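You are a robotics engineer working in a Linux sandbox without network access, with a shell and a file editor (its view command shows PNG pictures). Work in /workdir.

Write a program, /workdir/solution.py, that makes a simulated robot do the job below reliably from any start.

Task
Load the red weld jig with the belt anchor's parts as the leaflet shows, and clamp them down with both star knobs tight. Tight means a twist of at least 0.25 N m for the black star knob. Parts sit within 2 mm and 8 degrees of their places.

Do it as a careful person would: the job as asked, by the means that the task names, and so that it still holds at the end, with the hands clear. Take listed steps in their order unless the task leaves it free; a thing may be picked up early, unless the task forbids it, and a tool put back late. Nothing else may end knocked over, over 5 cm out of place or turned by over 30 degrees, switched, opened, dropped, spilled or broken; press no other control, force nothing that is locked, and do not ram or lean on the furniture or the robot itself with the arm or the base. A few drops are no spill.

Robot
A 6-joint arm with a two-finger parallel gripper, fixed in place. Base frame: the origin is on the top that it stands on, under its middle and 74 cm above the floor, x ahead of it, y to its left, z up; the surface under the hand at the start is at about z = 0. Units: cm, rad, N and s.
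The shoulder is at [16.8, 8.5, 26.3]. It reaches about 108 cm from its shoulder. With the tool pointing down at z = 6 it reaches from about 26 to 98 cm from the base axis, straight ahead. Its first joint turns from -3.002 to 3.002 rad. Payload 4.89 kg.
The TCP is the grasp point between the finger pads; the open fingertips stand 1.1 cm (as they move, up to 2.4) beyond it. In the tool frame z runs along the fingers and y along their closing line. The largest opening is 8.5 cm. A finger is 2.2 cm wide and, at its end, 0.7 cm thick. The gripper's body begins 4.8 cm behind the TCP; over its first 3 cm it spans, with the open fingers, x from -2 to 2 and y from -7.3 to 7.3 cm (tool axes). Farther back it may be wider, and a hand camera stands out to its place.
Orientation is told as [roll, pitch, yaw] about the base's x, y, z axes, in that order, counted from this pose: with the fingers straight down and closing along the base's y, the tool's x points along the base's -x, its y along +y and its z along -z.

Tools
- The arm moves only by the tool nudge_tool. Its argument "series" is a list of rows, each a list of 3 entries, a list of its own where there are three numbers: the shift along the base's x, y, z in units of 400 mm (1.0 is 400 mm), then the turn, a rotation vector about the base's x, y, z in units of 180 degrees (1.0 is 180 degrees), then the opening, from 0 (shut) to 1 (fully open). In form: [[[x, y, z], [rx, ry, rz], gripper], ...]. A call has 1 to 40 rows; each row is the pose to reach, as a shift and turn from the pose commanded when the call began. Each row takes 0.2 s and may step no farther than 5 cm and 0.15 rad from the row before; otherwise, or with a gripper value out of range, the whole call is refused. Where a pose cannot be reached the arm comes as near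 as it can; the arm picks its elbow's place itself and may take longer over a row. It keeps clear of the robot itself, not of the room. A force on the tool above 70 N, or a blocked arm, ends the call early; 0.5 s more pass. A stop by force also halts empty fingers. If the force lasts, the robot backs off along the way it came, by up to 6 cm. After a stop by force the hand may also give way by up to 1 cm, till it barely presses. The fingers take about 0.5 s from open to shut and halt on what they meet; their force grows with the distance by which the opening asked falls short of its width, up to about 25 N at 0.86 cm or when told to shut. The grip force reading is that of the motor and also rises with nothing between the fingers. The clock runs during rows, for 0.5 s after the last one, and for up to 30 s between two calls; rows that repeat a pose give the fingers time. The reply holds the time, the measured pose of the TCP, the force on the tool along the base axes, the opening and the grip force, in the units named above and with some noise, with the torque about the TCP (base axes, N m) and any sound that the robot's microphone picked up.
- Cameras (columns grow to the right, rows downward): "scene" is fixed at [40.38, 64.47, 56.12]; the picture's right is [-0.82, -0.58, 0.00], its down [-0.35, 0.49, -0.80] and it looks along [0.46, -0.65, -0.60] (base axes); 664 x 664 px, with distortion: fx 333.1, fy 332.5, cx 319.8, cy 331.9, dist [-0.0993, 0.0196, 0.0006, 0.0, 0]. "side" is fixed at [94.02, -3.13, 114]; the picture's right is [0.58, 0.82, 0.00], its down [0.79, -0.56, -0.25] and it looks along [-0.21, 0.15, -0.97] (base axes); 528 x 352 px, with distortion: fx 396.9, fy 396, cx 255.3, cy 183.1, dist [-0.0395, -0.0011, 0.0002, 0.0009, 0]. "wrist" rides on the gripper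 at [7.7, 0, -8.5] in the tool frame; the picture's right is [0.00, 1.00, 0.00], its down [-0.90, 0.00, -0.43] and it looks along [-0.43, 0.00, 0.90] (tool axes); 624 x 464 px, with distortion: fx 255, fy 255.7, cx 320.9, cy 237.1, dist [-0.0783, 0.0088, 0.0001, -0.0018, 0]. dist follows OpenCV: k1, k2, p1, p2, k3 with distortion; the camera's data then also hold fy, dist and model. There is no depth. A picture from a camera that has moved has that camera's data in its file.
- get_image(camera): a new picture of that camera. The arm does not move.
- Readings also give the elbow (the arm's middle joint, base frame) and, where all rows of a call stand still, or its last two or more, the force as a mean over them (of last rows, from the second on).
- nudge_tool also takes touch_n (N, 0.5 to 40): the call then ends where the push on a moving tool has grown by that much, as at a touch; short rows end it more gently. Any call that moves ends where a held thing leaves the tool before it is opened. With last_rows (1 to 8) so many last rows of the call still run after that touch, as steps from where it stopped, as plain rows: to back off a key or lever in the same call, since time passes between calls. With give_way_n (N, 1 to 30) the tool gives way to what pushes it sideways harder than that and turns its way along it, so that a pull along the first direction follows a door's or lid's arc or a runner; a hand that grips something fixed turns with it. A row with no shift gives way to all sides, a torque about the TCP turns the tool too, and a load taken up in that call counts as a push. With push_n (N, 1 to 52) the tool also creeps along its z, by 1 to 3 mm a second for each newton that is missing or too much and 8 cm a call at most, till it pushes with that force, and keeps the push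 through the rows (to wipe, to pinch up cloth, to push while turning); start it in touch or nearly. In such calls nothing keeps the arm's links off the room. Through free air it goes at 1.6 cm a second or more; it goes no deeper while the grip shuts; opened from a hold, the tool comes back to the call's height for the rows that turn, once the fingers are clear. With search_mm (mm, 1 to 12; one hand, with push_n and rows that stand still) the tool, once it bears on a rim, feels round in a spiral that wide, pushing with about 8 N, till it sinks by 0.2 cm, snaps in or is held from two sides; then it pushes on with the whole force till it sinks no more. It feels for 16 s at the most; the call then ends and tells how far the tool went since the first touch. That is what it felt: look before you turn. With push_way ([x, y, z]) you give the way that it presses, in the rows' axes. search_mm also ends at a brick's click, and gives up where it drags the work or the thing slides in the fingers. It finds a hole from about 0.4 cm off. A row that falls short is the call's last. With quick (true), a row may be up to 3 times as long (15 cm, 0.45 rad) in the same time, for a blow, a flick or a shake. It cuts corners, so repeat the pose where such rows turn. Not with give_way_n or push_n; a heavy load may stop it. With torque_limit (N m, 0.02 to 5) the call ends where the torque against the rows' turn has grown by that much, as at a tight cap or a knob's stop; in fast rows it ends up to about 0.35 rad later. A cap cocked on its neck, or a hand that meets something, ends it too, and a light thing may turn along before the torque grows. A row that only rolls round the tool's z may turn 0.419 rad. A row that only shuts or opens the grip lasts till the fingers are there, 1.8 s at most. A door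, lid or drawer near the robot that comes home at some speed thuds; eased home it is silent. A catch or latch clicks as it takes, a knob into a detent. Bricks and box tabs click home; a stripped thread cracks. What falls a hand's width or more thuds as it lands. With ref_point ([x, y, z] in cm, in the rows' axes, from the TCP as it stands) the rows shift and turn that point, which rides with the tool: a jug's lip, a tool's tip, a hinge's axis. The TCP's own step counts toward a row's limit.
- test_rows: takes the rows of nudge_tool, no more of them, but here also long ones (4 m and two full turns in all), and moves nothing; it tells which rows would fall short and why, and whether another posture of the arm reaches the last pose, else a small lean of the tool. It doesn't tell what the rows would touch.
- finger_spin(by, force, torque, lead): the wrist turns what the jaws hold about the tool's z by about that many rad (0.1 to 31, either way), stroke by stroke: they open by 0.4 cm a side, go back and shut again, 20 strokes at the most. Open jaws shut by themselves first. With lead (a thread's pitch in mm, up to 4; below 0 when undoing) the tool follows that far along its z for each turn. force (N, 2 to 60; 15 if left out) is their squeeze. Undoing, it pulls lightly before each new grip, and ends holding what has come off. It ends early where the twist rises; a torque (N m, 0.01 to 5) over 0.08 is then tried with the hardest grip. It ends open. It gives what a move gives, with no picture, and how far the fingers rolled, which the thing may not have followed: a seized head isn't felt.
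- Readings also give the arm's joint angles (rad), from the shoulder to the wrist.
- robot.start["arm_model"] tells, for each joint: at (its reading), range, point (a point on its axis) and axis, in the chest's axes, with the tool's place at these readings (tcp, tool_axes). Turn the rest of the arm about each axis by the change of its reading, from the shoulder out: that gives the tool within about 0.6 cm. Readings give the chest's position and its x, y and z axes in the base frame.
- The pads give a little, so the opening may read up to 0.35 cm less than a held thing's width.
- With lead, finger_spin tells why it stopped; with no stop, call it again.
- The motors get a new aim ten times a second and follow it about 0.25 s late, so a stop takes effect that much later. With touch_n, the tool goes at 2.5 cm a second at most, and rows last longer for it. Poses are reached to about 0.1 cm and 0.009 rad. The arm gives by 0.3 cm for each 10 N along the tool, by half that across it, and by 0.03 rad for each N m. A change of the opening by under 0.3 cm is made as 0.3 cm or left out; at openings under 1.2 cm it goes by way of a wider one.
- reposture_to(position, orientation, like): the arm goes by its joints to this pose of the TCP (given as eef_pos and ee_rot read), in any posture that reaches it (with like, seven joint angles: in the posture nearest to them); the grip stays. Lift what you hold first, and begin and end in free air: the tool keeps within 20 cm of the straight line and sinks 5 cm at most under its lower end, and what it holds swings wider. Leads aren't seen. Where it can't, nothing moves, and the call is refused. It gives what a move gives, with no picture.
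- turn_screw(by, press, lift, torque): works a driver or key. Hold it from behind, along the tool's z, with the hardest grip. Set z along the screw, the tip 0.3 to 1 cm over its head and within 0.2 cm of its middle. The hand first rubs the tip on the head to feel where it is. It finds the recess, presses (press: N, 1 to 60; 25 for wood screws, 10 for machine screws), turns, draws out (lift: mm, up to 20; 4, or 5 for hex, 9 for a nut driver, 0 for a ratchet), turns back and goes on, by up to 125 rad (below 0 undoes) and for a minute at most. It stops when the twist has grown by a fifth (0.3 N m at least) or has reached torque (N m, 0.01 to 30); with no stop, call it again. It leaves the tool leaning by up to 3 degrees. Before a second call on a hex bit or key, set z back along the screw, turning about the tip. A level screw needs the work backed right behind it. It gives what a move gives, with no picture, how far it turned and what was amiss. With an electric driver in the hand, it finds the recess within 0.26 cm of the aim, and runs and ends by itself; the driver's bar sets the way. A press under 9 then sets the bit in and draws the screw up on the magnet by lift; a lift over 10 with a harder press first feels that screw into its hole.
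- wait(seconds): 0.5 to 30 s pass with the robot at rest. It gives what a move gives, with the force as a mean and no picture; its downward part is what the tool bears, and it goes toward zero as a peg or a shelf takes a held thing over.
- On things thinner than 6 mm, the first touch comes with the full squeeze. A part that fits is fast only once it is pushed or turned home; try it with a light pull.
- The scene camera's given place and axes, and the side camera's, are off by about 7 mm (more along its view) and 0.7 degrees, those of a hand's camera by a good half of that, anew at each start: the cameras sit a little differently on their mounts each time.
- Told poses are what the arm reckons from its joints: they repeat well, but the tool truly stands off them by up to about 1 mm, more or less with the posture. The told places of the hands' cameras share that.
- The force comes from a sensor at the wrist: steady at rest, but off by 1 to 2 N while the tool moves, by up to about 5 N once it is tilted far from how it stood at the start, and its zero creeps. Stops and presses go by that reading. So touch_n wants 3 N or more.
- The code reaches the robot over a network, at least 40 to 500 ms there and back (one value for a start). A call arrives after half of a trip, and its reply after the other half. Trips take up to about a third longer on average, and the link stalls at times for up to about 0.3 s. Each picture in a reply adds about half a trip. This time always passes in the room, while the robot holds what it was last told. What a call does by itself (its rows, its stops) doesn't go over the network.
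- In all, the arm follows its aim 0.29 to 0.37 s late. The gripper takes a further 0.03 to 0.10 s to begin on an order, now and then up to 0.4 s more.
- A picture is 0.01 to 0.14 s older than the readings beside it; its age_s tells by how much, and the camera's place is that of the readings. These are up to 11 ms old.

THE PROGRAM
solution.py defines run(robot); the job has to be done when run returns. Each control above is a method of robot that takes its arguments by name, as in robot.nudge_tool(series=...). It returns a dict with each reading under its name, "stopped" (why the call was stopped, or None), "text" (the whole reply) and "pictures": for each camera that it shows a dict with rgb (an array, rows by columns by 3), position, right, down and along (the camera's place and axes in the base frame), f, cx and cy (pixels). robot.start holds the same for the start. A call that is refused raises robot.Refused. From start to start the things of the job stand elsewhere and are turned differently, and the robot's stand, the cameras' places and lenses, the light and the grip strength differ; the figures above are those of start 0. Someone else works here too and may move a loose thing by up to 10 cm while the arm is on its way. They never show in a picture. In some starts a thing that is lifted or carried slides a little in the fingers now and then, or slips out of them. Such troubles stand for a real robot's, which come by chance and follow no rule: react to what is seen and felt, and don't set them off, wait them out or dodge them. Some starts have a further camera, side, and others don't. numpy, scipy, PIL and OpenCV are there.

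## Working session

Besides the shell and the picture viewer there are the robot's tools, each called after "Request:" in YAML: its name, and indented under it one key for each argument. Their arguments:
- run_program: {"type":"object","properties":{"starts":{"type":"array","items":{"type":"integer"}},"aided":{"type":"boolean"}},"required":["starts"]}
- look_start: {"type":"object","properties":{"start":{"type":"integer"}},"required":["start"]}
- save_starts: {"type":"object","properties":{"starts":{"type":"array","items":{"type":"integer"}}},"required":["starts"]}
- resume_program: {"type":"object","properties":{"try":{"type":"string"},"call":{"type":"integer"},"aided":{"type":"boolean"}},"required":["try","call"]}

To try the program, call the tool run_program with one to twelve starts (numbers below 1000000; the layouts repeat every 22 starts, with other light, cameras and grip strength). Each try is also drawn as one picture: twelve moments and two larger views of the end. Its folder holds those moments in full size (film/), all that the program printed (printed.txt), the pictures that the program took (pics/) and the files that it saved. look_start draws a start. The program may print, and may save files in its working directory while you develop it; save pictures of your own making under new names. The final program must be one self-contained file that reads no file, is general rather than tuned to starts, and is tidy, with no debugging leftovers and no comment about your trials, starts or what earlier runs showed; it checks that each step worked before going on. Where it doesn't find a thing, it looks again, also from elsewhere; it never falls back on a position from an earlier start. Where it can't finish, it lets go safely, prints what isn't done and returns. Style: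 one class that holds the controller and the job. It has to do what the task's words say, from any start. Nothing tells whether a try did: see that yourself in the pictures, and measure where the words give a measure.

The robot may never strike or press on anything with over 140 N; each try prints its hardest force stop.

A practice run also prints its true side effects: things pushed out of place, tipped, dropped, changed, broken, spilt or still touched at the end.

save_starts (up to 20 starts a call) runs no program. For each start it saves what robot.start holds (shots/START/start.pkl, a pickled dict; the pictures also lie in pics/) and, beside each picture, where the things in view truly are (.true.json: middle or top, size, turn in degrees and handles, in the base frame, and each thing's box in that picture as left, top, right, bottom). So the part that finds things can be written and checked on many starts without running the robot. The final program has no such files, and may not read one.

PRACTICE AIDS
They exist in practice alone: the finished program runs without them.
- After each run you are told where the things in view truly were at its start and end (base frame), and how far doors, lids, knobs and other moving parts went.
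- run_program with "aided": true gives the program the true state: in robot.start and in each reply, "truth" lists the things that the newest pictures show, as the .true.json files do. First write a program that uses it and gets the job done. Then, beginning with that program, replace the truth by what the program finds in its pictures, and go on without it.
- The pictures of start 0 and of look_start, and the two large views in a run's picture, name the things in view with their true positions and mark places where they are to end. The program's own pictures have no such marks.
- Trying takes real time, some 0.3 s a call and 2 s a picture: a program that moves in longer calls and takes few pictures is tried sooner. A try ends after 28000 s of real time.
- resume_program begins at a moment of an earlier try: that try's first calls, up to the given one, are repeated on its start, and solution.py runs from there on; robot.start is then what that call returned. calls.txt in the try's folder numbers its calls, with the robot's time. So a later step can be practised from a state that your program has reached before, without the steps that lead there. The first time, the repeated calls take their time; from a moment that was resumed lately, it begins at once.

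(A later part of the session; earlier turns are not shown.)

```bash
cd /workdir/dev; ls; wc -l src/*; cat build.sh; cat src/00_head.py src/10_geometry.py src/20_models.py
```

```text
ba.py
base.py
build.sh
col.py
collect.py
crop.py
d7.py
det.py
det2.py
det3.py
draw.py
ds.py
e1.txt
e2.txt
fake.py
fitdims.py
fitjig.py
fitknob.py
fitparts.py
he7.npy
he7b.npy
leaf.py
leaf2.py
leaf3.py
mont.py
mos.py
o1.txt
o2.txt
plan0.py
plan1.py
probe_tail.py
recal.py
res.py
rp.py
slab.py
sm.py
src
src_ctx3
src_ctx4
src_ctx5
stats.py
t1.py
t10.py
t11.py
t12.py
t13.py
t14.py
t15.py
t16.py
t17.py
t18.py
t19.py
t2.py
t20.py
t21.py
t22.py
t23.py
t3.py
t4.py
t5.py
t6.py
t7.py
t8.py
t9.py
top1.py
util.py
worlds
   13 src/00_head.py
  151 src/10_geometry.py
  181 src/20_models.py
   89 src/30_arm.py
  204 src/40_vision.py
  307 src/45_detect.py
  344 src/50_plan.py
  546 src/60_job.py
   96 src/90_debug.py
 1931 total
#!/bin/bash
# build.sh [resume pickle]
cd /workdir/dev
(for f in src/[0-6]*.py; do cat $f; echo; echo; done; echo "RESUME = '$1'"; cat src/90_debug.py) > ../solution.py
python3 -m py_compile ../solution.py
"""Loads the red weld jig with the belt anchor's parts and clamps them down with the star knobs."""
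from contextlib import suppress
from functools import lru_cache
from itertools import compress, islice, product
from types import SimpleNamespace as Record

import cv2
import numpy as np
from numpy.linalg import inv, norm
from scipy.spatial.distance import cdist
from scipy.spatial.transform import Rotation

UP = np.array([0.0, 0.0, 1.0])
# ----------------------------------------------------------------------------------------------
# Poses and solids (cm, rad; a pose is a 4 x 4 matrix)
# ----------------------------------------------------------------------------------------------

def pose(x=0.0, y=0.0, z=0.0, yaw=0.0):
    c, s = np.cos(yaw), np.sin(yaw)
    return np.array([[c, -s, 0, x], [s, c, 0, y], [0, 0, 1, z], [0, 0, 0, 1.0]])


def twist(vector):
    """The pose with shift vector[:3] and rotation vector vector[3:]."""
    frame = np.eye(4)
    frame[:3, :3] = cv2.Rodrigues(np.array(vector[3:], float))[0]
    frame[:3, 3] = vector[:3]
    return frame


def tilt(about_x=0.0, about_y=0.0):
    return twist([0, 0, 0, about_x, 0, 0]) @ twist([0, 0, 0, 0, about_y, 0])


def rotation_vector(frame):
    return Rotation.from_matrix(frame[:3, :3]).as_rotvec()


def apply(frame, points):
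    return np.asarray(points, float) @ frame[:3, :3].T + frame[:3, 3]


def shifted(frame, shift):
    return pose(*shift) @ frame


def moved(frame, vector, pivot):
    """The pose turned about a pivot by vector[3:] and shifted by vector[:3]."""
    return shifted(twist(vector) @ shifted(frame, -pivot), pivot)


def yaw_of(frame):
    return np.arctan2(frame[1, 0], frame[0, 0])


def separation(one, other):
    """How far two poses are apart, a tenth of a radian counting as a centimetre."""
    return norm((one - other)[:3, 3]) + 7.1 * norm((one - other)[:3, :3])


def unit(vectors):
    return vectors / np.maximum(np.linalg.norm(vectors, axis=-1, keepdims=True), 1e-9)


def loft(first, second):
    """The convex solid between two like polygons: its corners, faces and edges."""
    n = len(first)
    corners = np.array([*first, *second], float)
    faces = [[i, (i + 1) % n, (i + 1) % n + n, i + n] for i in range(n)]
    faces += [list(range(n)), list(range(n, 2 * n))]
    planes = []
    for face in faces:
        ring = corners[face]
        normal = unit(np.cross(ring, np.roll(ring, -1, 0)).sum(0))
        normal *= np.sign(normal @ (ring.mean(0) - corners.mean(0)))
        planes.append([*normal, -normal @ ring.mean(0)])
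    edges = []
    for i in range(n):
        j = (i + 1) % n
        edges += [(i, j, i, n), (i + n, j + n, i, n + 1), (j, j + n, i, j)]
    return Record(corners=corners, faces=faces, planes=np.array(planes), edges=edges)


def prism(outline, z0, z1):
    return loft([(x, y, z0) for x, y in outline], [(x, y, z1) for x, y in outline])


def bar(profile, x0, x1):
    return loft([(x0, y, z) for y, z in profile], [(x1, y, z) for y, z in profile])


def box(x0, x1, y0, y1, z0, z1):
    return prism([(x0, y0), (x1, y0), (x1, y1), (x0, y1)], z0, z1)


def rod(x, y, radius, z0, z1, top_radius=None, sides=16):
    angles = np.arange(sides) * 2 * np.pi / sides
    return loft(*[[(x + r * np.cos(a), y + r * np.sin(a), z) for a in angles]
                  for r, z in ((radius, z0), (top_radius or radius, z1))])


def stack_planes(solids):
    """The solids' planes as one array; short lists are filled up by repeating."""
    most = max(len(solid.planes) for solid in solids)
    return np.array([np.resize(solid.planes, (most, 4)) for solid in solids])


def distance(planes, points):
    """Signed distance (a lower bound) of each point from the nearest of the solids."""
    flat = planes.reshape(-1, 4)
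    side = points @ flat[:, :3].T + flat[:, 3]
    return side.reshape(len(points), *planes.shape[:2]).max(2).min(1)


def hidden(planes, points, eye):
    """Which of the points one of the solids hides from the eye."""
    flat = planes.reshape(-1, 4).astype(np.float32)
    size = (len(points), *planes.shape[:2])
    start = (points.astype(np.float32) @ flat[:, :3].T + flat[:, 3]).reshape(size)
    end = (flat[:, :3] @ eye + flat[:, 3]).astype(np.float32).reshape(size[1:])
    with np.errstate(divide="ignore", invalid="ignore"):
        crossing = start / (start - end)
    enter = np.where(start > 0, np.where(end > 0, 2, crossing), 0).max(2)
    leave = np.where((start <= 0) & (end > 0), crossing, 1).min(2)
    return (enter < leave).any(1)


def shape(solids, holes=(), step=0.3):
    """A rigid body of solids with upright holes (x, y, radius, z0, z1), sampled along its edges."""
    planes = stack_planes(solids)
    rows = []
    for solid in solids:
        for i, j, left, right in solid.edges:
            a, b = solid.corners[i], solid.corners[j]
            count = int(np.linalg.norm(b - a) / step + 0.63)
            rows += [(a + (b - a) * (k + 0.5) / count, unit(b - a), solid.planes[left, :3],
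                      solid.planes[right, :3]) for k in range(count)]
    points, _, one, two = np.array(rows).transpose(1, 0, 2)
    bend = (one * two).sum(1, keepdims=True)
    over_one, over_two = unit(one * bend - two), unit(two * bend - one)
    buried = [distance(planes, points + 0.02 * way) < 0
              for way in (one + over_one, two + over_two, one + two)]
    seam = np.where(buried[2], buried[0] & buried[1], buried[0] | buried[1])
    rows = [row for row, drop in zip(rows, seam) if not drop]
    lifts = [unit(row[2] + row[3]) for row in rows]
    concave = (buried[2] & ~seam)[~seam]
    for k in np.nonzero(concave)[0]:
        point, tangent, one, two = rows[k]
        if distance(planes, (point + 0.02 * (one - two))[None])[0] < 0:
            one, two = two, one
        rows[k], lifts[k] = (point, tangent, one, one + 1e-3 * two), unit(one - two)
    sharp = [c or row[2] @ row[3] < 0.9 for row, c in zip(rows, concave)]
    edge_count = len(rows)
    for x, y, radius, z0, z1 in holes:
        for angle in np.arange(14) * np.pi / 7:
            out = np.array([np.cos(angle), np.sin(angle), 0])
            for z, up in ((z1, UP), (z0, -UP)):
                rows.append((np.array([x, y, z]) + radius * out, np.cross(UP, out), up, -out))
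                lifts.append(up)
                sharp.append(True)
    points, tangents, one, two = np.array(rows).transpose(1, 0, 2)
    return Record(solids=solids, holes=holes, planes=planes, points=points, tangents=tangents,
                  one=one, two=two, lifted=points + 0.03 * np.array(lifts), sharp=np.array(sharp),
                  rims=np.arange(len(rows)) >= edge_count, corners=np.vstack([solid.corners for solid in solids]))
# ----------------------------------------------------------------------------------------------
# The jig, the parts and the leaflet's plan (the jig's x runs along the channel, y to the back)
# ----------------------------------------------------------------------------------------------

SHEET = 0.25
BORE = 0.5
SIDES = (-1, 1)


def pin(x, y, z0, z1, radius=0.45):
    return [rod(x, y, radius, z0, z1 - 0.65), rod(x, y, radius, z1 - 0.65, z1, 0.16)]


def jig_shape():
    solids = [box(-15, 15, -10, 8.8, 0, 1.6), box(-4.4, 4.4, -2, 2, 1.6, 3),
              box(-4.8, 4.8, -9.1, -6.9, 1.6, 1.63)]
    for s in SIDES:
        solids += [box(s * 5.2, s * 8.8, 3.2, 7, 1.6, 3), box(s * 8.3, s * 10.5, -9.1, -7.1, 1.6, 5.8),
                   *pin(s * 2.6, 0, 3, 9), *pin(s * 7.6, 0, 1.6, 4.7), *pin(s * 11.2, 0, 1.6, 5.05),
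                   *pin(s * 7, 5.4, 3, 5.05), rod(s * 9.4, -5.5, 0.39, 1.6, 8.15),
                   rod(s * 9.4, -8, 0.28, 5.8, 7.2),
                   rod(s * 13.6, -8.6, 0.61, 1.6, 1.75), rod(s * 13.6, 7.4, 0.61, 1.6, 1.75)]
    return shape(solids, step=0.5)


def channel_shape(length, width, height, holes):
    x, y = length / 2, width / 2
    walls = [box(-x, x, s * y, s * (y - SHEET), SHEET, height) for s in SIDES]
    return shape([box(-x, x, -y, y, 0, SHEET), *walls],
                 [(s * at, 0, BORE, 0, SHEET) for at in holes for s in SIDES])


def angle_shape(width, back, front):
    x = width / 2
    return shape([box(-x, x, back, front, 0, SHEET), box(-x, x, back, back + SHEET, SHEET, 4.04)],
                 [(0, 0, BORE, 0, SHEET)])


def knob_shape():
    lobe = [(0, 0, 0), (1.26, -0.73, 0), (2.03, -0.19, 0), (2.03, 0.19, 0), (1.26, 0.73, 0)]
    lobes = [prism(apply(pose(yaw=k * np.pi / 3), lobe)[:, :2], 1.3, 2.5) for k in range(6)]
    return shape([rod(0, 0, 0.9, 0, 1.3), *lobes])


JIG = jig_shape()
BENCH = box(-70, 70, -24.5, 50.5, -0.01, 0)
LEAFLET = shape([bar([(0, 0.25), (15.15, 26.5), (15.4, 26.35), (0.25, 0.1)], -21, 21)], step=1)
EASEL = shape([bar([(-0.2, 0), (15.1, 26.5), (15.5, 26.5), (19.3, 0)], -21, 21)], step=1)
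TOP_EDGE = pose(0, 15.27, 26.42) @ tilt(-np.pi / 6)
STAND = shape([box(-21, 15.1, -21.5, 13, 6.8, 10.3), rod(0, 0, 14, 0, 6.8), rod(6, 0, 7.7, 10.3, 34)], step=1)
SHAPES = {
    "block": shape([box(-3.1, 3.1, -2.2, 2.2, 0, 1.4)], [(s * 1.8, 0, 0.47, 0, 1.4) for s in SIDES]),
    "channel": channel_shape(26, 5.6, 2.78, (2.6, 7.6, 11.2)),
    "bracket": angle_shape(4.36, -2.55, 1.78),
    "doubler": channel_shape(10, 5, 4.25, (2.6,)),
    "bulkhead": angle_shape(4.86, -1.4, 1.385),
    "tube": shape([rod(0, 0, 1, 0, 4)], [(0, 0, 0.46, 0, 4)]),
    "nut": shape([box(-0.93, 0.93, -0.93, 0.93, 0, 0.9)], [(0, 0, 0.47, 0, 0.9)], step=0.2),
    "plate": channel_shape(10, 5, 1.45, (2.6,)),
    "strap": shape([bar([(-3.5, 0), (3.6, 0), (3.6, 0.55), (1.7, 1.38), (-3.5, 1.38)], -1.1, 1.1)],
                   [(0, 0, 0.43, 0, 1.38), (0, -2.5, 0.32, 0, 1.38)]),
    "knob": knob_shape(),
}
TUBE_TOP = shape([rod(0, 0, 1, 3.9, 4)])
COLOURS = {"block": "copper", "bracket": "yellow", "strap": "yellow", "channel": "steel",
           "doubler": "steel", "plate": "steel", "tube": "steel", "bulkhead": "black", "nut": "black",
           "knob": "black"}
REPEATS = {"block": 2, "channel": 2, "doubler": 2, "plate": 2, "nut": 4, "knob": 6, "tube": 24,
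           "bracket": 1, "bulkhead": 1, "strap": 1}
PEGBOARD = shape([box(-100, 100, 50.7, 56, 0, 53)], step=2.5)
POLE = shape([rod(-14, -14.5, 8, 10.3, 120, sides=8)], step=3)

# The leaflet's steps in their order: each part with its place in the jig.
PLAN = [
    *[("block", pose(s * 9.4, 0, 1.6)) for s in SIDES],
    ("channel", pose(0, 0, 3)),
    *[("bracket", pose(s * 7, 5.4, 3)) for s in SIDES],
    ("doubler", pose(0, 0, 3.25)),
    *[("bulkhead", pose(s * 7.6, 0, 3.25, -s * np.pi / 2)) for s in SIDES],
    *[("tube", pose(s * 2.6, 0, 3.5)) for s in SIDES],
    *[("nut", pose(s * x, y, 3.25)) for x, y in ((11.2, 0), (7, 5.4)) for s in SIDES],
    ("plate", pose(0, 0, 7.5)),
    *[("strap", pose(s * 9.4, -5.5, 5.8)) for s in SIDES],
    *[("knob", pose(s * 9.4, -5.5, 7.2)) for s in SIDES],
]
# Heights in the jig at which a part on its way down meets a pin's tip or an edge.
ENTRIES = {"block": (5.05, 4.7), "channel": (9, 5.05), "bracket": (5.8, 5.05), "doubler": (9, 5.8),
           "bulkhead": (5.8, 4.7), "tube": (9,), "nut": (5.05,), "plate": (9,), "strap": (8.15, 7.2),
           "knob": (8.15,)}


def pinch(line, middle, width, depths=(2.2,), slides=(), skew=0.0, cost=0.0):
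    """Two faces to hold a part by: their normal, the point between them and their distance.

    depths (below the part's top) and slides (along the faces) tell where the pads may go; skew is
    how far askew the fingers may close and still turn the part square to them.
    """
    return Record(line=np.array(line, float), middle=np.array(middle, float), width=width, depths=depths,
                  slides=(0, *slides), skew=skew, cost=cost)


def heading(yaw):
    return np.array([np.cos(yaw), np.sin(yaw), 0])


def channel_pinches(width, height, depths, slides):
    walls = [pinch(Y, (0, s * (width - SHEET) / 2, height / 2), SHEET, (min(height - 0.5, 2.2),), slides, 1.0, 1.0)
             for s in SIDES]
    return [pinch(Y, (0, 0, height / 2), width, depths, slides, 0.6), *walls, pinch(Z, (0, 0, height / 2), height)]


def angle_pinches(width, back, front, depths):
    return [pinch(Y, (0, back + SHEET / 2, 2), SHEET, depths, (1.3,), 1.0),
            pinch(Z, (0, (back + front) / 2, SHEET / 2), SHEET, skew=1.0),
            pinch(X, (0, back + 0.3, 0.3), width, (1.5, 3.0), cost=3.0)]


X, Y, Z = np.eye(3)
PINCHES = {
    "block": [pinch(Y, (0, 0, 0.7), 4.4, (1.15,), (1, 2), 0.6), pinch(X, (0, 0, 0.7), 6.2, (1.15,), (1,), 0.6, 0.2),
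              pinch(Z, (0, 0, 0.7), 1.4, skew=1.0)],
    "channel": channel_pinches(5.6, 2.78, (2.0, 1.0), ()),
    "bracket": angle_pinches(4.4, -2.55, 1.8, (1.0, 2.2)),
    "doubler": channel_pinches(5.0, 4.25, (1.4, 2.5), (2, 3.6)),
    "bulkhead": angle_pinches(4.9, -1.4, 1.4, (2.0, 1.2)),
    "tube": [pinch(heading(k * np.pi / 12), (0, 0, 2), 2.0, (1.9,)) for k in range(12)],
    "nut": [pinch(line, (0, 0, 0.45), 1.86, (0.7,), (0.5,), 0.8) for line in (X, Y)],
    "plate": channel_pinches(5.0, 1.45, (1.15,), (2, 3.6)),
    "strap": [pinch(X, (0, -0.4, 0.7), 2.2, (1.1,), (1.2, 2.2), 1.0), pinch(Y, (0, 0.05, 0.5), 7.1, (1.2,), (), 0.2, 1.5),
              pinch(Z, (0, -0.8, 0.69), 1.38, skew=1.0)],
    "knob": [*[pinch(heading((k + 0.5) * np.pi / 3), (0, 0, 1.9), 3.7, (1.5,), (), 0.6) for k in range(3)],
             *[pinch(heading(k * np.pi / 3), (0, 0, 1.9), 4.06, (1.5,), cost=4.0) for k in range(3)]],
}
# How a toppled part can lie: its own direction that points down, and the turns it takes to right it.
TOPPLES = {
    "block": [(X, 1), (Y, 1)],
    "tube": [(X, 1)],
    "nut": [(X, 1)],
    "strap": [(X, 1), (-X, 1), (-Y, 1), (Z, 2)],
    "bracket": [(X, 1), (-X, 1), (-Y, 2), (unit(3.75 * Y + 4.1 * Z), 3)],
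    "bulkhead": [(X, 1), (-X, 1), (-Y, 2), (unit(3.75 * Y + 2.55 * Z), 3)],
    "knob": [(unit(1.3 * Y - 0.95 * Z), 1), (Y, 1), (Z, 2)],
    **{kind: [(X, 1), (Y, 2), (Z, 2)] for kind in ("channel", "doubler", "plate")},
}
REVERSIBLE = ("block", "tube", "nut")


def grounded(kind, place):
    """The part's pose, turned as given, with its middle over the origin and its lowest point at z = 0."""
    corners = apply(place, SHAPES[kind].corners)
    return shifted(place, -np.array([*(corners.min(0) + corners.max(0))[:2] / 2, corners[:, 2].min()]))


def lying(kind, down):
    """The pose in which the part rests with this direction of its own pointing down."""
    axis = np.cross(down, -UP) if abs(down[2]) < 0.99 else X
    return grounded(kind, twist([0, 0, 0, *unit(axis) * np.arccos(-down[2])]))


@lru_cache(maxsize=None)
def rests(kind):
    """Every way the part can lie, as (its direction that points down, turns from upright)."""
    yaws = np.arange(REPEATS[kind]) * 2 * np.pi / REPEATS[kind]
    return [(-Z, 0), *[(Z, 0)] * (kind in REVERSIBLE),
            *[(apply(pose(yaw=yaw), down), count) for down, count in TOPPLES[kind] for yaw in yaws]]


def turns_to_right(kind, place):
    return max(rests(kind), key=lambda rest: -rest[0] @ place[2, :3])[1]


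def levelled(kind, place, down):
    """The part's pose on the bench after the least turn that makes this direction of its own point down."""
    axis = np.cross(place[:3, :3] @ down, -UP)
    return grounded(kind, twist([0, 0, 0, *unit(axis) * np.arcsin(min(norm(axis), 1))]) @ place)


def is_perched(kind, place):
    """Whether the part lies on something other than the bare bench."""
    level = max(-down @ place[2, :3] for down, _ in rests(kind))
    return level < 0.99 or apply(place, SHAPES[kind].corners)[:, 2].min() > 0.6
```

```bash
cd /workdir/dev; cat src/30_arm.py src/40_vision.py
```

```text
# ----------------------------------------------------------------------------------------------
# The arm and the hand
# ----------------------------------------------------------------------------------------------

SHOULDER = np.array([6.0, 0.0, 26.3])
UPPER_ARM, FOREARM, WRIST_LINK, WRIST_OFFSET, HAND_LENGTH = 42.5, 39.2, 9.97, 13.4, 24.2
JOINT_LOW = np.array([-2.9, -1.6, 0.14, -1.1, 0.45, -2.98])
JOINT_HIGH = np.array([2.9, 1.9, 2.78, 4.7, 2.7, 2.98])
POINT_DOWN = np.diag([-1.0, 1.0, -1.0, 1.0])
FULL_GAP = 8.5


def arm_axes(turn):
    return np.array([np.cos(turn), np.sin(turn), 0]), np.array([-np.sin(turn), np.cos(turn), 0])


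def arm_chain(joints):
    """The elbow, the forearm's end and the wrist's centre (in the arm's plane), and the tool."""
    out, left = arm_axes(joints[0])
    slope = joints[1] + joints[2]
    droop = slope - joints[3]
    link = np.cos(droop) * out - np.sin(droop) * UP
    elbow = SHOULDER + UPPER_ARM * (np.sin(joints[1]) * out + np.cos(joints[1]) * UP)
    end = elbow + FOREARM * (np.sin(slope) * out + np.cos(slope) * UP)
    wrist = end + WRIST_OFFSET * left + WRIST_LINK * link
    z = np.cos(joints[4]) * left - np.sin(joints[4]) * (np.cos(droop) * UP + np.sin(droop) * out)
    x = -link * np.cos(joints[5]) - np.cross(z, link) * np.sin(joints[5])
    tool = np.eye(4)
    tool[:3] = np.column_stack([x, np.cross(z, x), z, wrist + HAND_LENGTH * z])
    return elbow, end, wrist, tool


def joints_for(tool, limited=True):
    """The joint angles for a pose of the tool, or None if it is out of reach."""
    x, z = tool[:3, 0], tool[:3, 2]
    wrist = tool[:3, 3] - HAND_LENGTH * z - SHOULDER
    radius = np.hypot(wrist[0], wrist[1])
    if limited and radius < WRIST_OFFSET + 4:
        return None
    turn = np.arctan2(wrist[1], wrist[0]) - np.arcsin(min(WRIST_OFFSET / radius, 1))
    out, left = arm_axes(turn)
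    droop = np.arctan2(-z @ out, -z[2])
    link = np.cos(droop) * out - np.sin(droop) * UP
    ahead, height = (wrist - WRIST_LINK * link) @ out, wrist[2] - WRIST_LINK * link[2]
    bend = (ahead ** 2 + height ** 2 - UPPER_ARM ** 2 - FOREARM ** 2) / (2 * UPPER_ARM * FOREARM)
    elbow = np.arccos(np.clip(bend, -1, 1))
    lift = np.arctan2(ahead, height) - np.arctan2(FOREARM * np.sin(elbow),
                                                  UPPER_ARM + FOREARM * np.cos(elbow))
    joints = np.array([turn, lift, elbow, lift + elbow - droop, np.arccos(np.clip(z @ left, -1, 1)),
                       np.arctan2(link @ tool[:3, 1], -link @ x)])
    if limited and not ((joints > JOINT_LOW) & (joints < JOINT_HIGH)).all():
        return None
    return joints


def arm_spheres(joints):
    """Centres and radii of spheres that cover the arm from the shoulder to the flange."""
    elbow, end, wrist, tool = arm_chain(joints)
    left, z = arm_axes(joints[0])[1], tool[:3, 2]
    corner = end + WRIST_OFFSET * left
    links = [(SHOULDER + 13.8 * left, elbow + 13.8 * left, 5.2, 12), (elbow + 17.5 * left, elbow, 6.0, 4),
             (elbow, end, 4.1, 12), (end - 2.5 * left, corner, 4.2, 5),
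             (corner + 0.25 * (corner - wrist), wrist, 4.2, 4), (wrist - 2.5 * z, wrist + 10 * z, 4.2, 6)]
    return (np.vstack([np.linspace(a, b, count) for a, b, _, count in links]),
            np.concatenate([np.full(count, radius) for _, _, radius, count in links]))


def fingertip(gap):
    """How far the fingertips stand beyond the TCP at this opening."""
    return np.sqrt(5.75 ** 2 - (gap / 2 - 0.55) ** 2) - 3.35


@lru_cache(maxsize=None)
def hand_shape(gap):
    """The gripper and its camera in the tool's frame; the first two solids are the pads."""
    y, tip = gap / 2, fingertip(gap)
    swing = 0.8 * (1 - gap / FULL_GAP) - 0.13
    knuckle_y, knuckle_z = 3.06 + 3.18 * np.cos(swing), -8.35 + 3.18 * np.sin(swing)
    links = [
        (1.1, [(y, tip), (y + 0.7, tip), (y + 0.7, tip - 3.75), (y, tip - 3.75)]),
        (0.75, [(y + 0.7, tip - 0.6), (y + 1.3, tip - 1.3), (y + 1.45, tip - 3.9), (y + 0.7, tip - 3.9)]),
        (1.35, [(y + 0.2, tip - 3.8), (y + 1.5, tip - 3.8), (y + 3.1, tip - 4.6), (y + 3.1, tip - 5.6),
                (y + 0.2, tip - 5.0)]),
        (1.95, [(y + 0.15, tip - 4.3), (y + 1.35, tip - 4.3), (2.2, -8), (0.6, -7.5)]),
        (1.35, [(y + 2, tip - 4.7), (y + 3.1, tip - 4.7), (knuckle_y + 0.8, knuckle_z),
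                (knuckle_y, knuckle_z - 0.8), (3, -9)])]
    solids = [bar([(s * a, b) for a, b in profile], -half, half) for half, profile in links for s in SIDES]
    solids += [box(-3.4, 3.4, -4, 4, -14, -6.4), box(3.4, 10, -2.4, 2.4, -12.5, -7)]
    return shape(solids, step=0.6)
# ----------------------------------------------------------------------------------------------
# Pictures
# ----------------------------------------------------------------------------------------------

def camera_pose(picture):
    frame = np.eye(4)
    axes = np.array([picture["right"], picture["down"], picture["along"]], float).T
    frame[:3, :3] = Rotation.from_matrix(axes).as_matrix()
    frame[:3, 3] = picture["position"]
    return frame


def make_view(picture, tool, mount, gap):
    """A hand-camera picture without its distortion, with the pixels that the hand leaves free."""
    rgb = np.asarray(picture["rgb"])
    size = (int(rgb.shape[1] * 1.14), int(rgb.shape[0] * 1.1))
    focal, centre = float(picture["f"]), np.array(size) / 2
    lens = np.array([[focal, 0, picture["cx"]], [0, picture.get("fy", focal), picture["cy"]], [0, 0, 1]])
    ideal = np.array([[focal, 0, centre[0]], [0, focal, centre[1]], [0, 0, 1]])
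    u, v = cv2.initUndistortRectifyMap(lens, np.array(picture.get("dist", np.zeros(5)), float), None,
                                       ideal, size, cv2.CV_32FC1)
    image = cv2.remap(rgb, u, v, cv2.INTER_CUBIC, borderMode=cv2.BORDER_REPLICATE).astype(np.float32)
    framed = (u > 2) & (v > 2) & (u < rgb.shape[1] - 3) & (v < rgb.shape[0] - 3)
    view = Record(tool=tool, camera=tool @ mount, focal=focal, centre=centre, framed=framed, gap=gap,
                  hand=hand_shape(round(max(gap, 0.0), 1)))
    fingers = outline(view, view.hand.solids[:-1], inv(mount))
    view.free = framed & (cv2.dilate(fingers, np.ones((15, 15), np.uint8)) == 0)
    level = np.median(image[view.free])
    view.tones = cv2.GaussianBlur(np.sqrt((image + 2) / (level + 2)), (0, 0), 0.6)
    red, green, blue = cv2.split(np.log(cv2.GaussianBlur(image, (0, 0), 0.9) + 6))
    view.colours = np.dstack([green, red - green, blue - green])
    return view


def project(view, points):
    """Pixels of points that are given in the camera's frame."""
    return points[..., :2] / np.maximum(points[..., 2:], 0.5) * view.focal + view.centre


def pixels(view, points):
    return project(view, apply(inv(view.camera), points))


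def on_plane(view, uv, height):
    """Where the rays through these pixels meet the level plane at this height."""
    uv = np.asarray(uv, float)
    rays = np.concatenate([(uv - view.centre) / view.focal, np.ones_like(uv[..., :1])], -1)
    rays = rays @ view.camera[:3, :3].T
    eye = view.camera[:3, 3]
    return eye + rays * (height - eye[2]) / np.minimum(rays[..., 2:], -1e-3)


def sample(image, uv):
    """The image's nearest values at these pixels, zero outside it."""
    u, v = np.rint(uv[..., 0]).astype(int), np.rint(uv[..., 1]).astype(int)
    inside = (u >= 0) & (v >= 0) & (u < image.shape[1]) & (v < image.shape[0])
    values = image[v * inside, u * inside]
    values[~inside] = 0
    return values


def fill(canvas, uv, value):
    hull = cv2.convexHull(np.rint(np.clip(uv, -60000, 60000) * 16).astype(np.int32))
    cv2.fillConvexPoly(canvas, hull, value, cv2.LINE_8, 4)


def outline(view, solids, relative):
    """The mask of solids whose pose in the camera's frame is given."""
    mask = np.zeros(view.framed.shape, np.uint8)
    for solid in solids:
        corners = apply(relative, solid.corners)
        ends = np.array([corners[list(edge[:2])] for edge in solid.edges])
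        cut = ends[(ends[:, 0, 2] > 1) != (ends[:, 1, 2] > 1)]
        share = (1 - cut[:, :1, 2]) / (cut[:, 1:, 2] - cut[:, :1, 2])
        points = np.vstack([corners[corners[:, 2] > 1], cut[:, 0] + share * (cut[:, 1] - cut[:, 0])])
        if len(points) > 2:
            fill(mask, project(view, points), 1)
    return mask


def visible_edges(view, body, relative, covers=()):
    """The body's edge samples that show in the view, and their weights (contours count most).

    relative is the body's pose in the camera's frame; covers are other things, as (shape, pose).
    """
    eye = inv(relative)[:3, 3]
    sight = eye - body.points
    one, two = (sight * body.one).sum(1) > 0, (sight * body.two).sum(1) > 0
    points = apply(relative, body.points)
    shown = ((one != two) | (one & two & body.sharp)) & (points[:, 2] > 3)
    index = np.nonzero(shown & sample(view.framed, project(view, points)))[0]
    place = view.camera @ relative
    blockers = [(body.planes, np.eye(4)), (view.hand.planes[:-1] - [0, 0, 0, 0.06], inv(view.tool) @ place)]
    blockers += [(cover.planes, inv(at) @ place) for cover, at in covers]
    for planes, frame in blockers:
        if len(index):
            index = index[~hidden(planes, apply(frame, body.lifted[index]), apply(frame, eye))]
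    return index, np.where(one != two, 1.0, 0.6)[index]


def match_edges(view, body, relative, index, reach):
    """Seeks the picture's edge beside each sample: its pixel, normal, offset and strength."""
    uv = project(view, apply(relative, body.points[index]))
    along = unit(project(view, apply(relative, body.points[index] + 0.05 * body.tangents[index])) - uv)
    normal = along[:, ::-1] * [-1, 1]
    steps = np.arange(-reach - 1, reach + 1.01, 0.5)
    line = uv[:, None] + steps[:, None] * normal[:, None]
    profile = sum(cv2.remap(view.tones, (line + k * along[:, None]).astype(np.float32), None,
                            cv2.INTER_LINEAR) for k in (-1, 0, 1)) / 3
    slope = norm(profile[:, 2:] - profile[:, :-2], axis=2)
    before, here, after = slope[:, :-2], slope[:, 1:-1], slope[:, 2:]
    steps = steps[2:-2]
    merit = ((here > before) & (here >= after)) * np.minimum(here, 0.25) * np.exp(-(steps / reach) ** 2)
    best = np.arange(len(index)), merit.argmax(1)
    curve = np.minimum(before[best] - 2 * here[best] + after[best], -1e-6)
    offset = steps[best[1]] + 0.25 * (before[best] - after[best]) / curve
    offset = np.where(merit[best] > 0, offset, reach)
    strength = np.minimum(here[best] / 0.06, 1) ** 2 * (merit[best] > 0)
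    return uv + offset[:, None] * normal, normal, offset, strength


def fit_edges(views, body, relatives, spread, reaches, covers=()):
    """Fits a body's edges to the views.

    relatives(x) gives the body's pose in each view's camera frame, and x starts at zero with the
    given spread. Returns x and the share of the visible edges that the pictures bear out.
    """
    x, prior = np.zeros(len(spread)), np.diag(2 / np.array(spread, float) ** 2)
    support = 0.0
    for turn, reach in enumerate(reaches):
        frames = relatives(x)
        nudged = [relatives(x + 1e-4 * axis) for axis in np.eye(len(x))]
        if turn % 3 == 0:
            shown = [visible_edges(view, body, frame, covers) for view, frame in zip(views, frames)]
        rows = []
        for k, (view, (index, weight)) in enumerate(zip(views, shown)):
            if len(index) > 5:
                found, normal, offset, strength = match_edges(view, body, frames[k], index, reach)
                misses = [((project(view, apply(each[k], body.points[index])) - found) * normal).sum(1)
                          for each in nudged]
                rows.append(np.column_stack([offset, strength, weight, (misses + offset).T / 1e-4]))
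        if not rows:
            return x, 0.0
        rows = np.vstack(rows)
        (offset, strength, weight), slopes = rows[:, :3].T, rows[:, 3:]
        step = np.zeros(len(x))
        for scale in (0.8, 0.5, 0.35, 0.35):
            trust = strength * weight / (1 + ((slopes @ step - offset) / (scale * reach)) ** 2) ** 2
            step = np.linalg.solve(slopes.T @ (trust[:, None] * slopes) + prior,
                                   slopes.T @ (trust * offset) - prior @ x)
        x = x + step
        support = np.average(strength * np.exp(-((slopes @ step - offset) / 1.1) ** 2), weights=weight)
    return x, support


def fit_place(views, body, place, reaches=(4, 3, 2, 2, 1.5, 1.5), covers=(), spread=(1, 1, 0.3)):
    """Refines a body's place: x, y and yaw, or with a spread of six numbers in every way."""
    axes = np.eye(6)[[0, 1, 5] if len(spread) == 3 else slice(6)]
    pivot, cameras = apply(place, body.corners.mean(0)), [inv(view.camera) for view in views]

    def relatives(x):
        at = moved(place, x @ axes, pivot)
        return [camera @ at for camera in cameras]

    x, support = fit_edges(views, body, relatives, spread, reaches, covers)
    return moved(place, x @ axes, pivot), support


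def wood_tint(view):
    """The bench top's two colour ratios: the commonest yellowish ones within the arm's reach."""
    rows, columns = np.nonzero(view.free[::3, ::3])
    places = on_plane(view, np.column_stack([columns, rows]) * 3, 0)
    tints = view.colours[rows * 3, columns * 3, 1:][norm(places[:, :2] - SHOULDER[:2], axis=1) < 100]
    warmth = tints[:, 0] - tints[:, 1]
    return np.median(tints[warmth > 0.8 * np.percentile(warmth, 85)], axis=0)


def find_jig(view, tint):
    """The jig's place from its red plate, or None."""
    redness = (view.colours[..., 1:] - tint).sum(2)
    red = ((redness > 0.22) & (view.colours[..., 2] - tint[1] > 0.08) & view.free).astype(np.uint8)
    red = cv2.morphologyEx(red, cv2.MORPH_OPEN, np.ones((3, 3), np.uint8))
    found = []
    for contour in cv2.findContours(red, cv2.RETR_EXTERNAL, cv2.CHAIN_APPROX_NONE)[0]:
        if len(contour) < 60:
            continue
        rim = on_plane(view, contour[:, 0], 1.3)[:, :2].astype(np.float32)
        middle, (a, b), angle = cv2.minAreaRect(rim)
        if abs(max(a, b) - 30) < 4 and abs(min(a, b) - 18.8) < 4:
            for turn in (0, np.pi):
                guess = pose(*middle, 0, np.radians(angle + 90 * (b > a)) + turn) @ pose(0, 0.6)
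                found.append(fit_place([view], JIG, guess, (6, 5, 4, 3, 2, 2, 1.5), spread=(3, 3, 0.3)))
    place, support = max(found, key=lambda each: each[1], default=(None, 0))
    return place if support > 0.35 else None


def calibrate(views, mount, jig):
    """Fits the camera's place on the hand, together with the jig's, to views from all sides."""
    def relatives(x):
        return [inv(view.tool @ mount @ twist(x[:6])) @ jig @ pose(x[6], x[7], 0, x[8]) for view in views]

    x, support = fit_edges(views, JIG, relatives, [0.4] * 3 + [0.01] * 3 + [2, 2, 0.1],
                           (12, 9, 7, 5, 4, 3, 2, 2, 1.5, 1.5))
    return mount @ twist(x[:6]), jig @ pose(x[6], x[7], 0, x[8]), support
```

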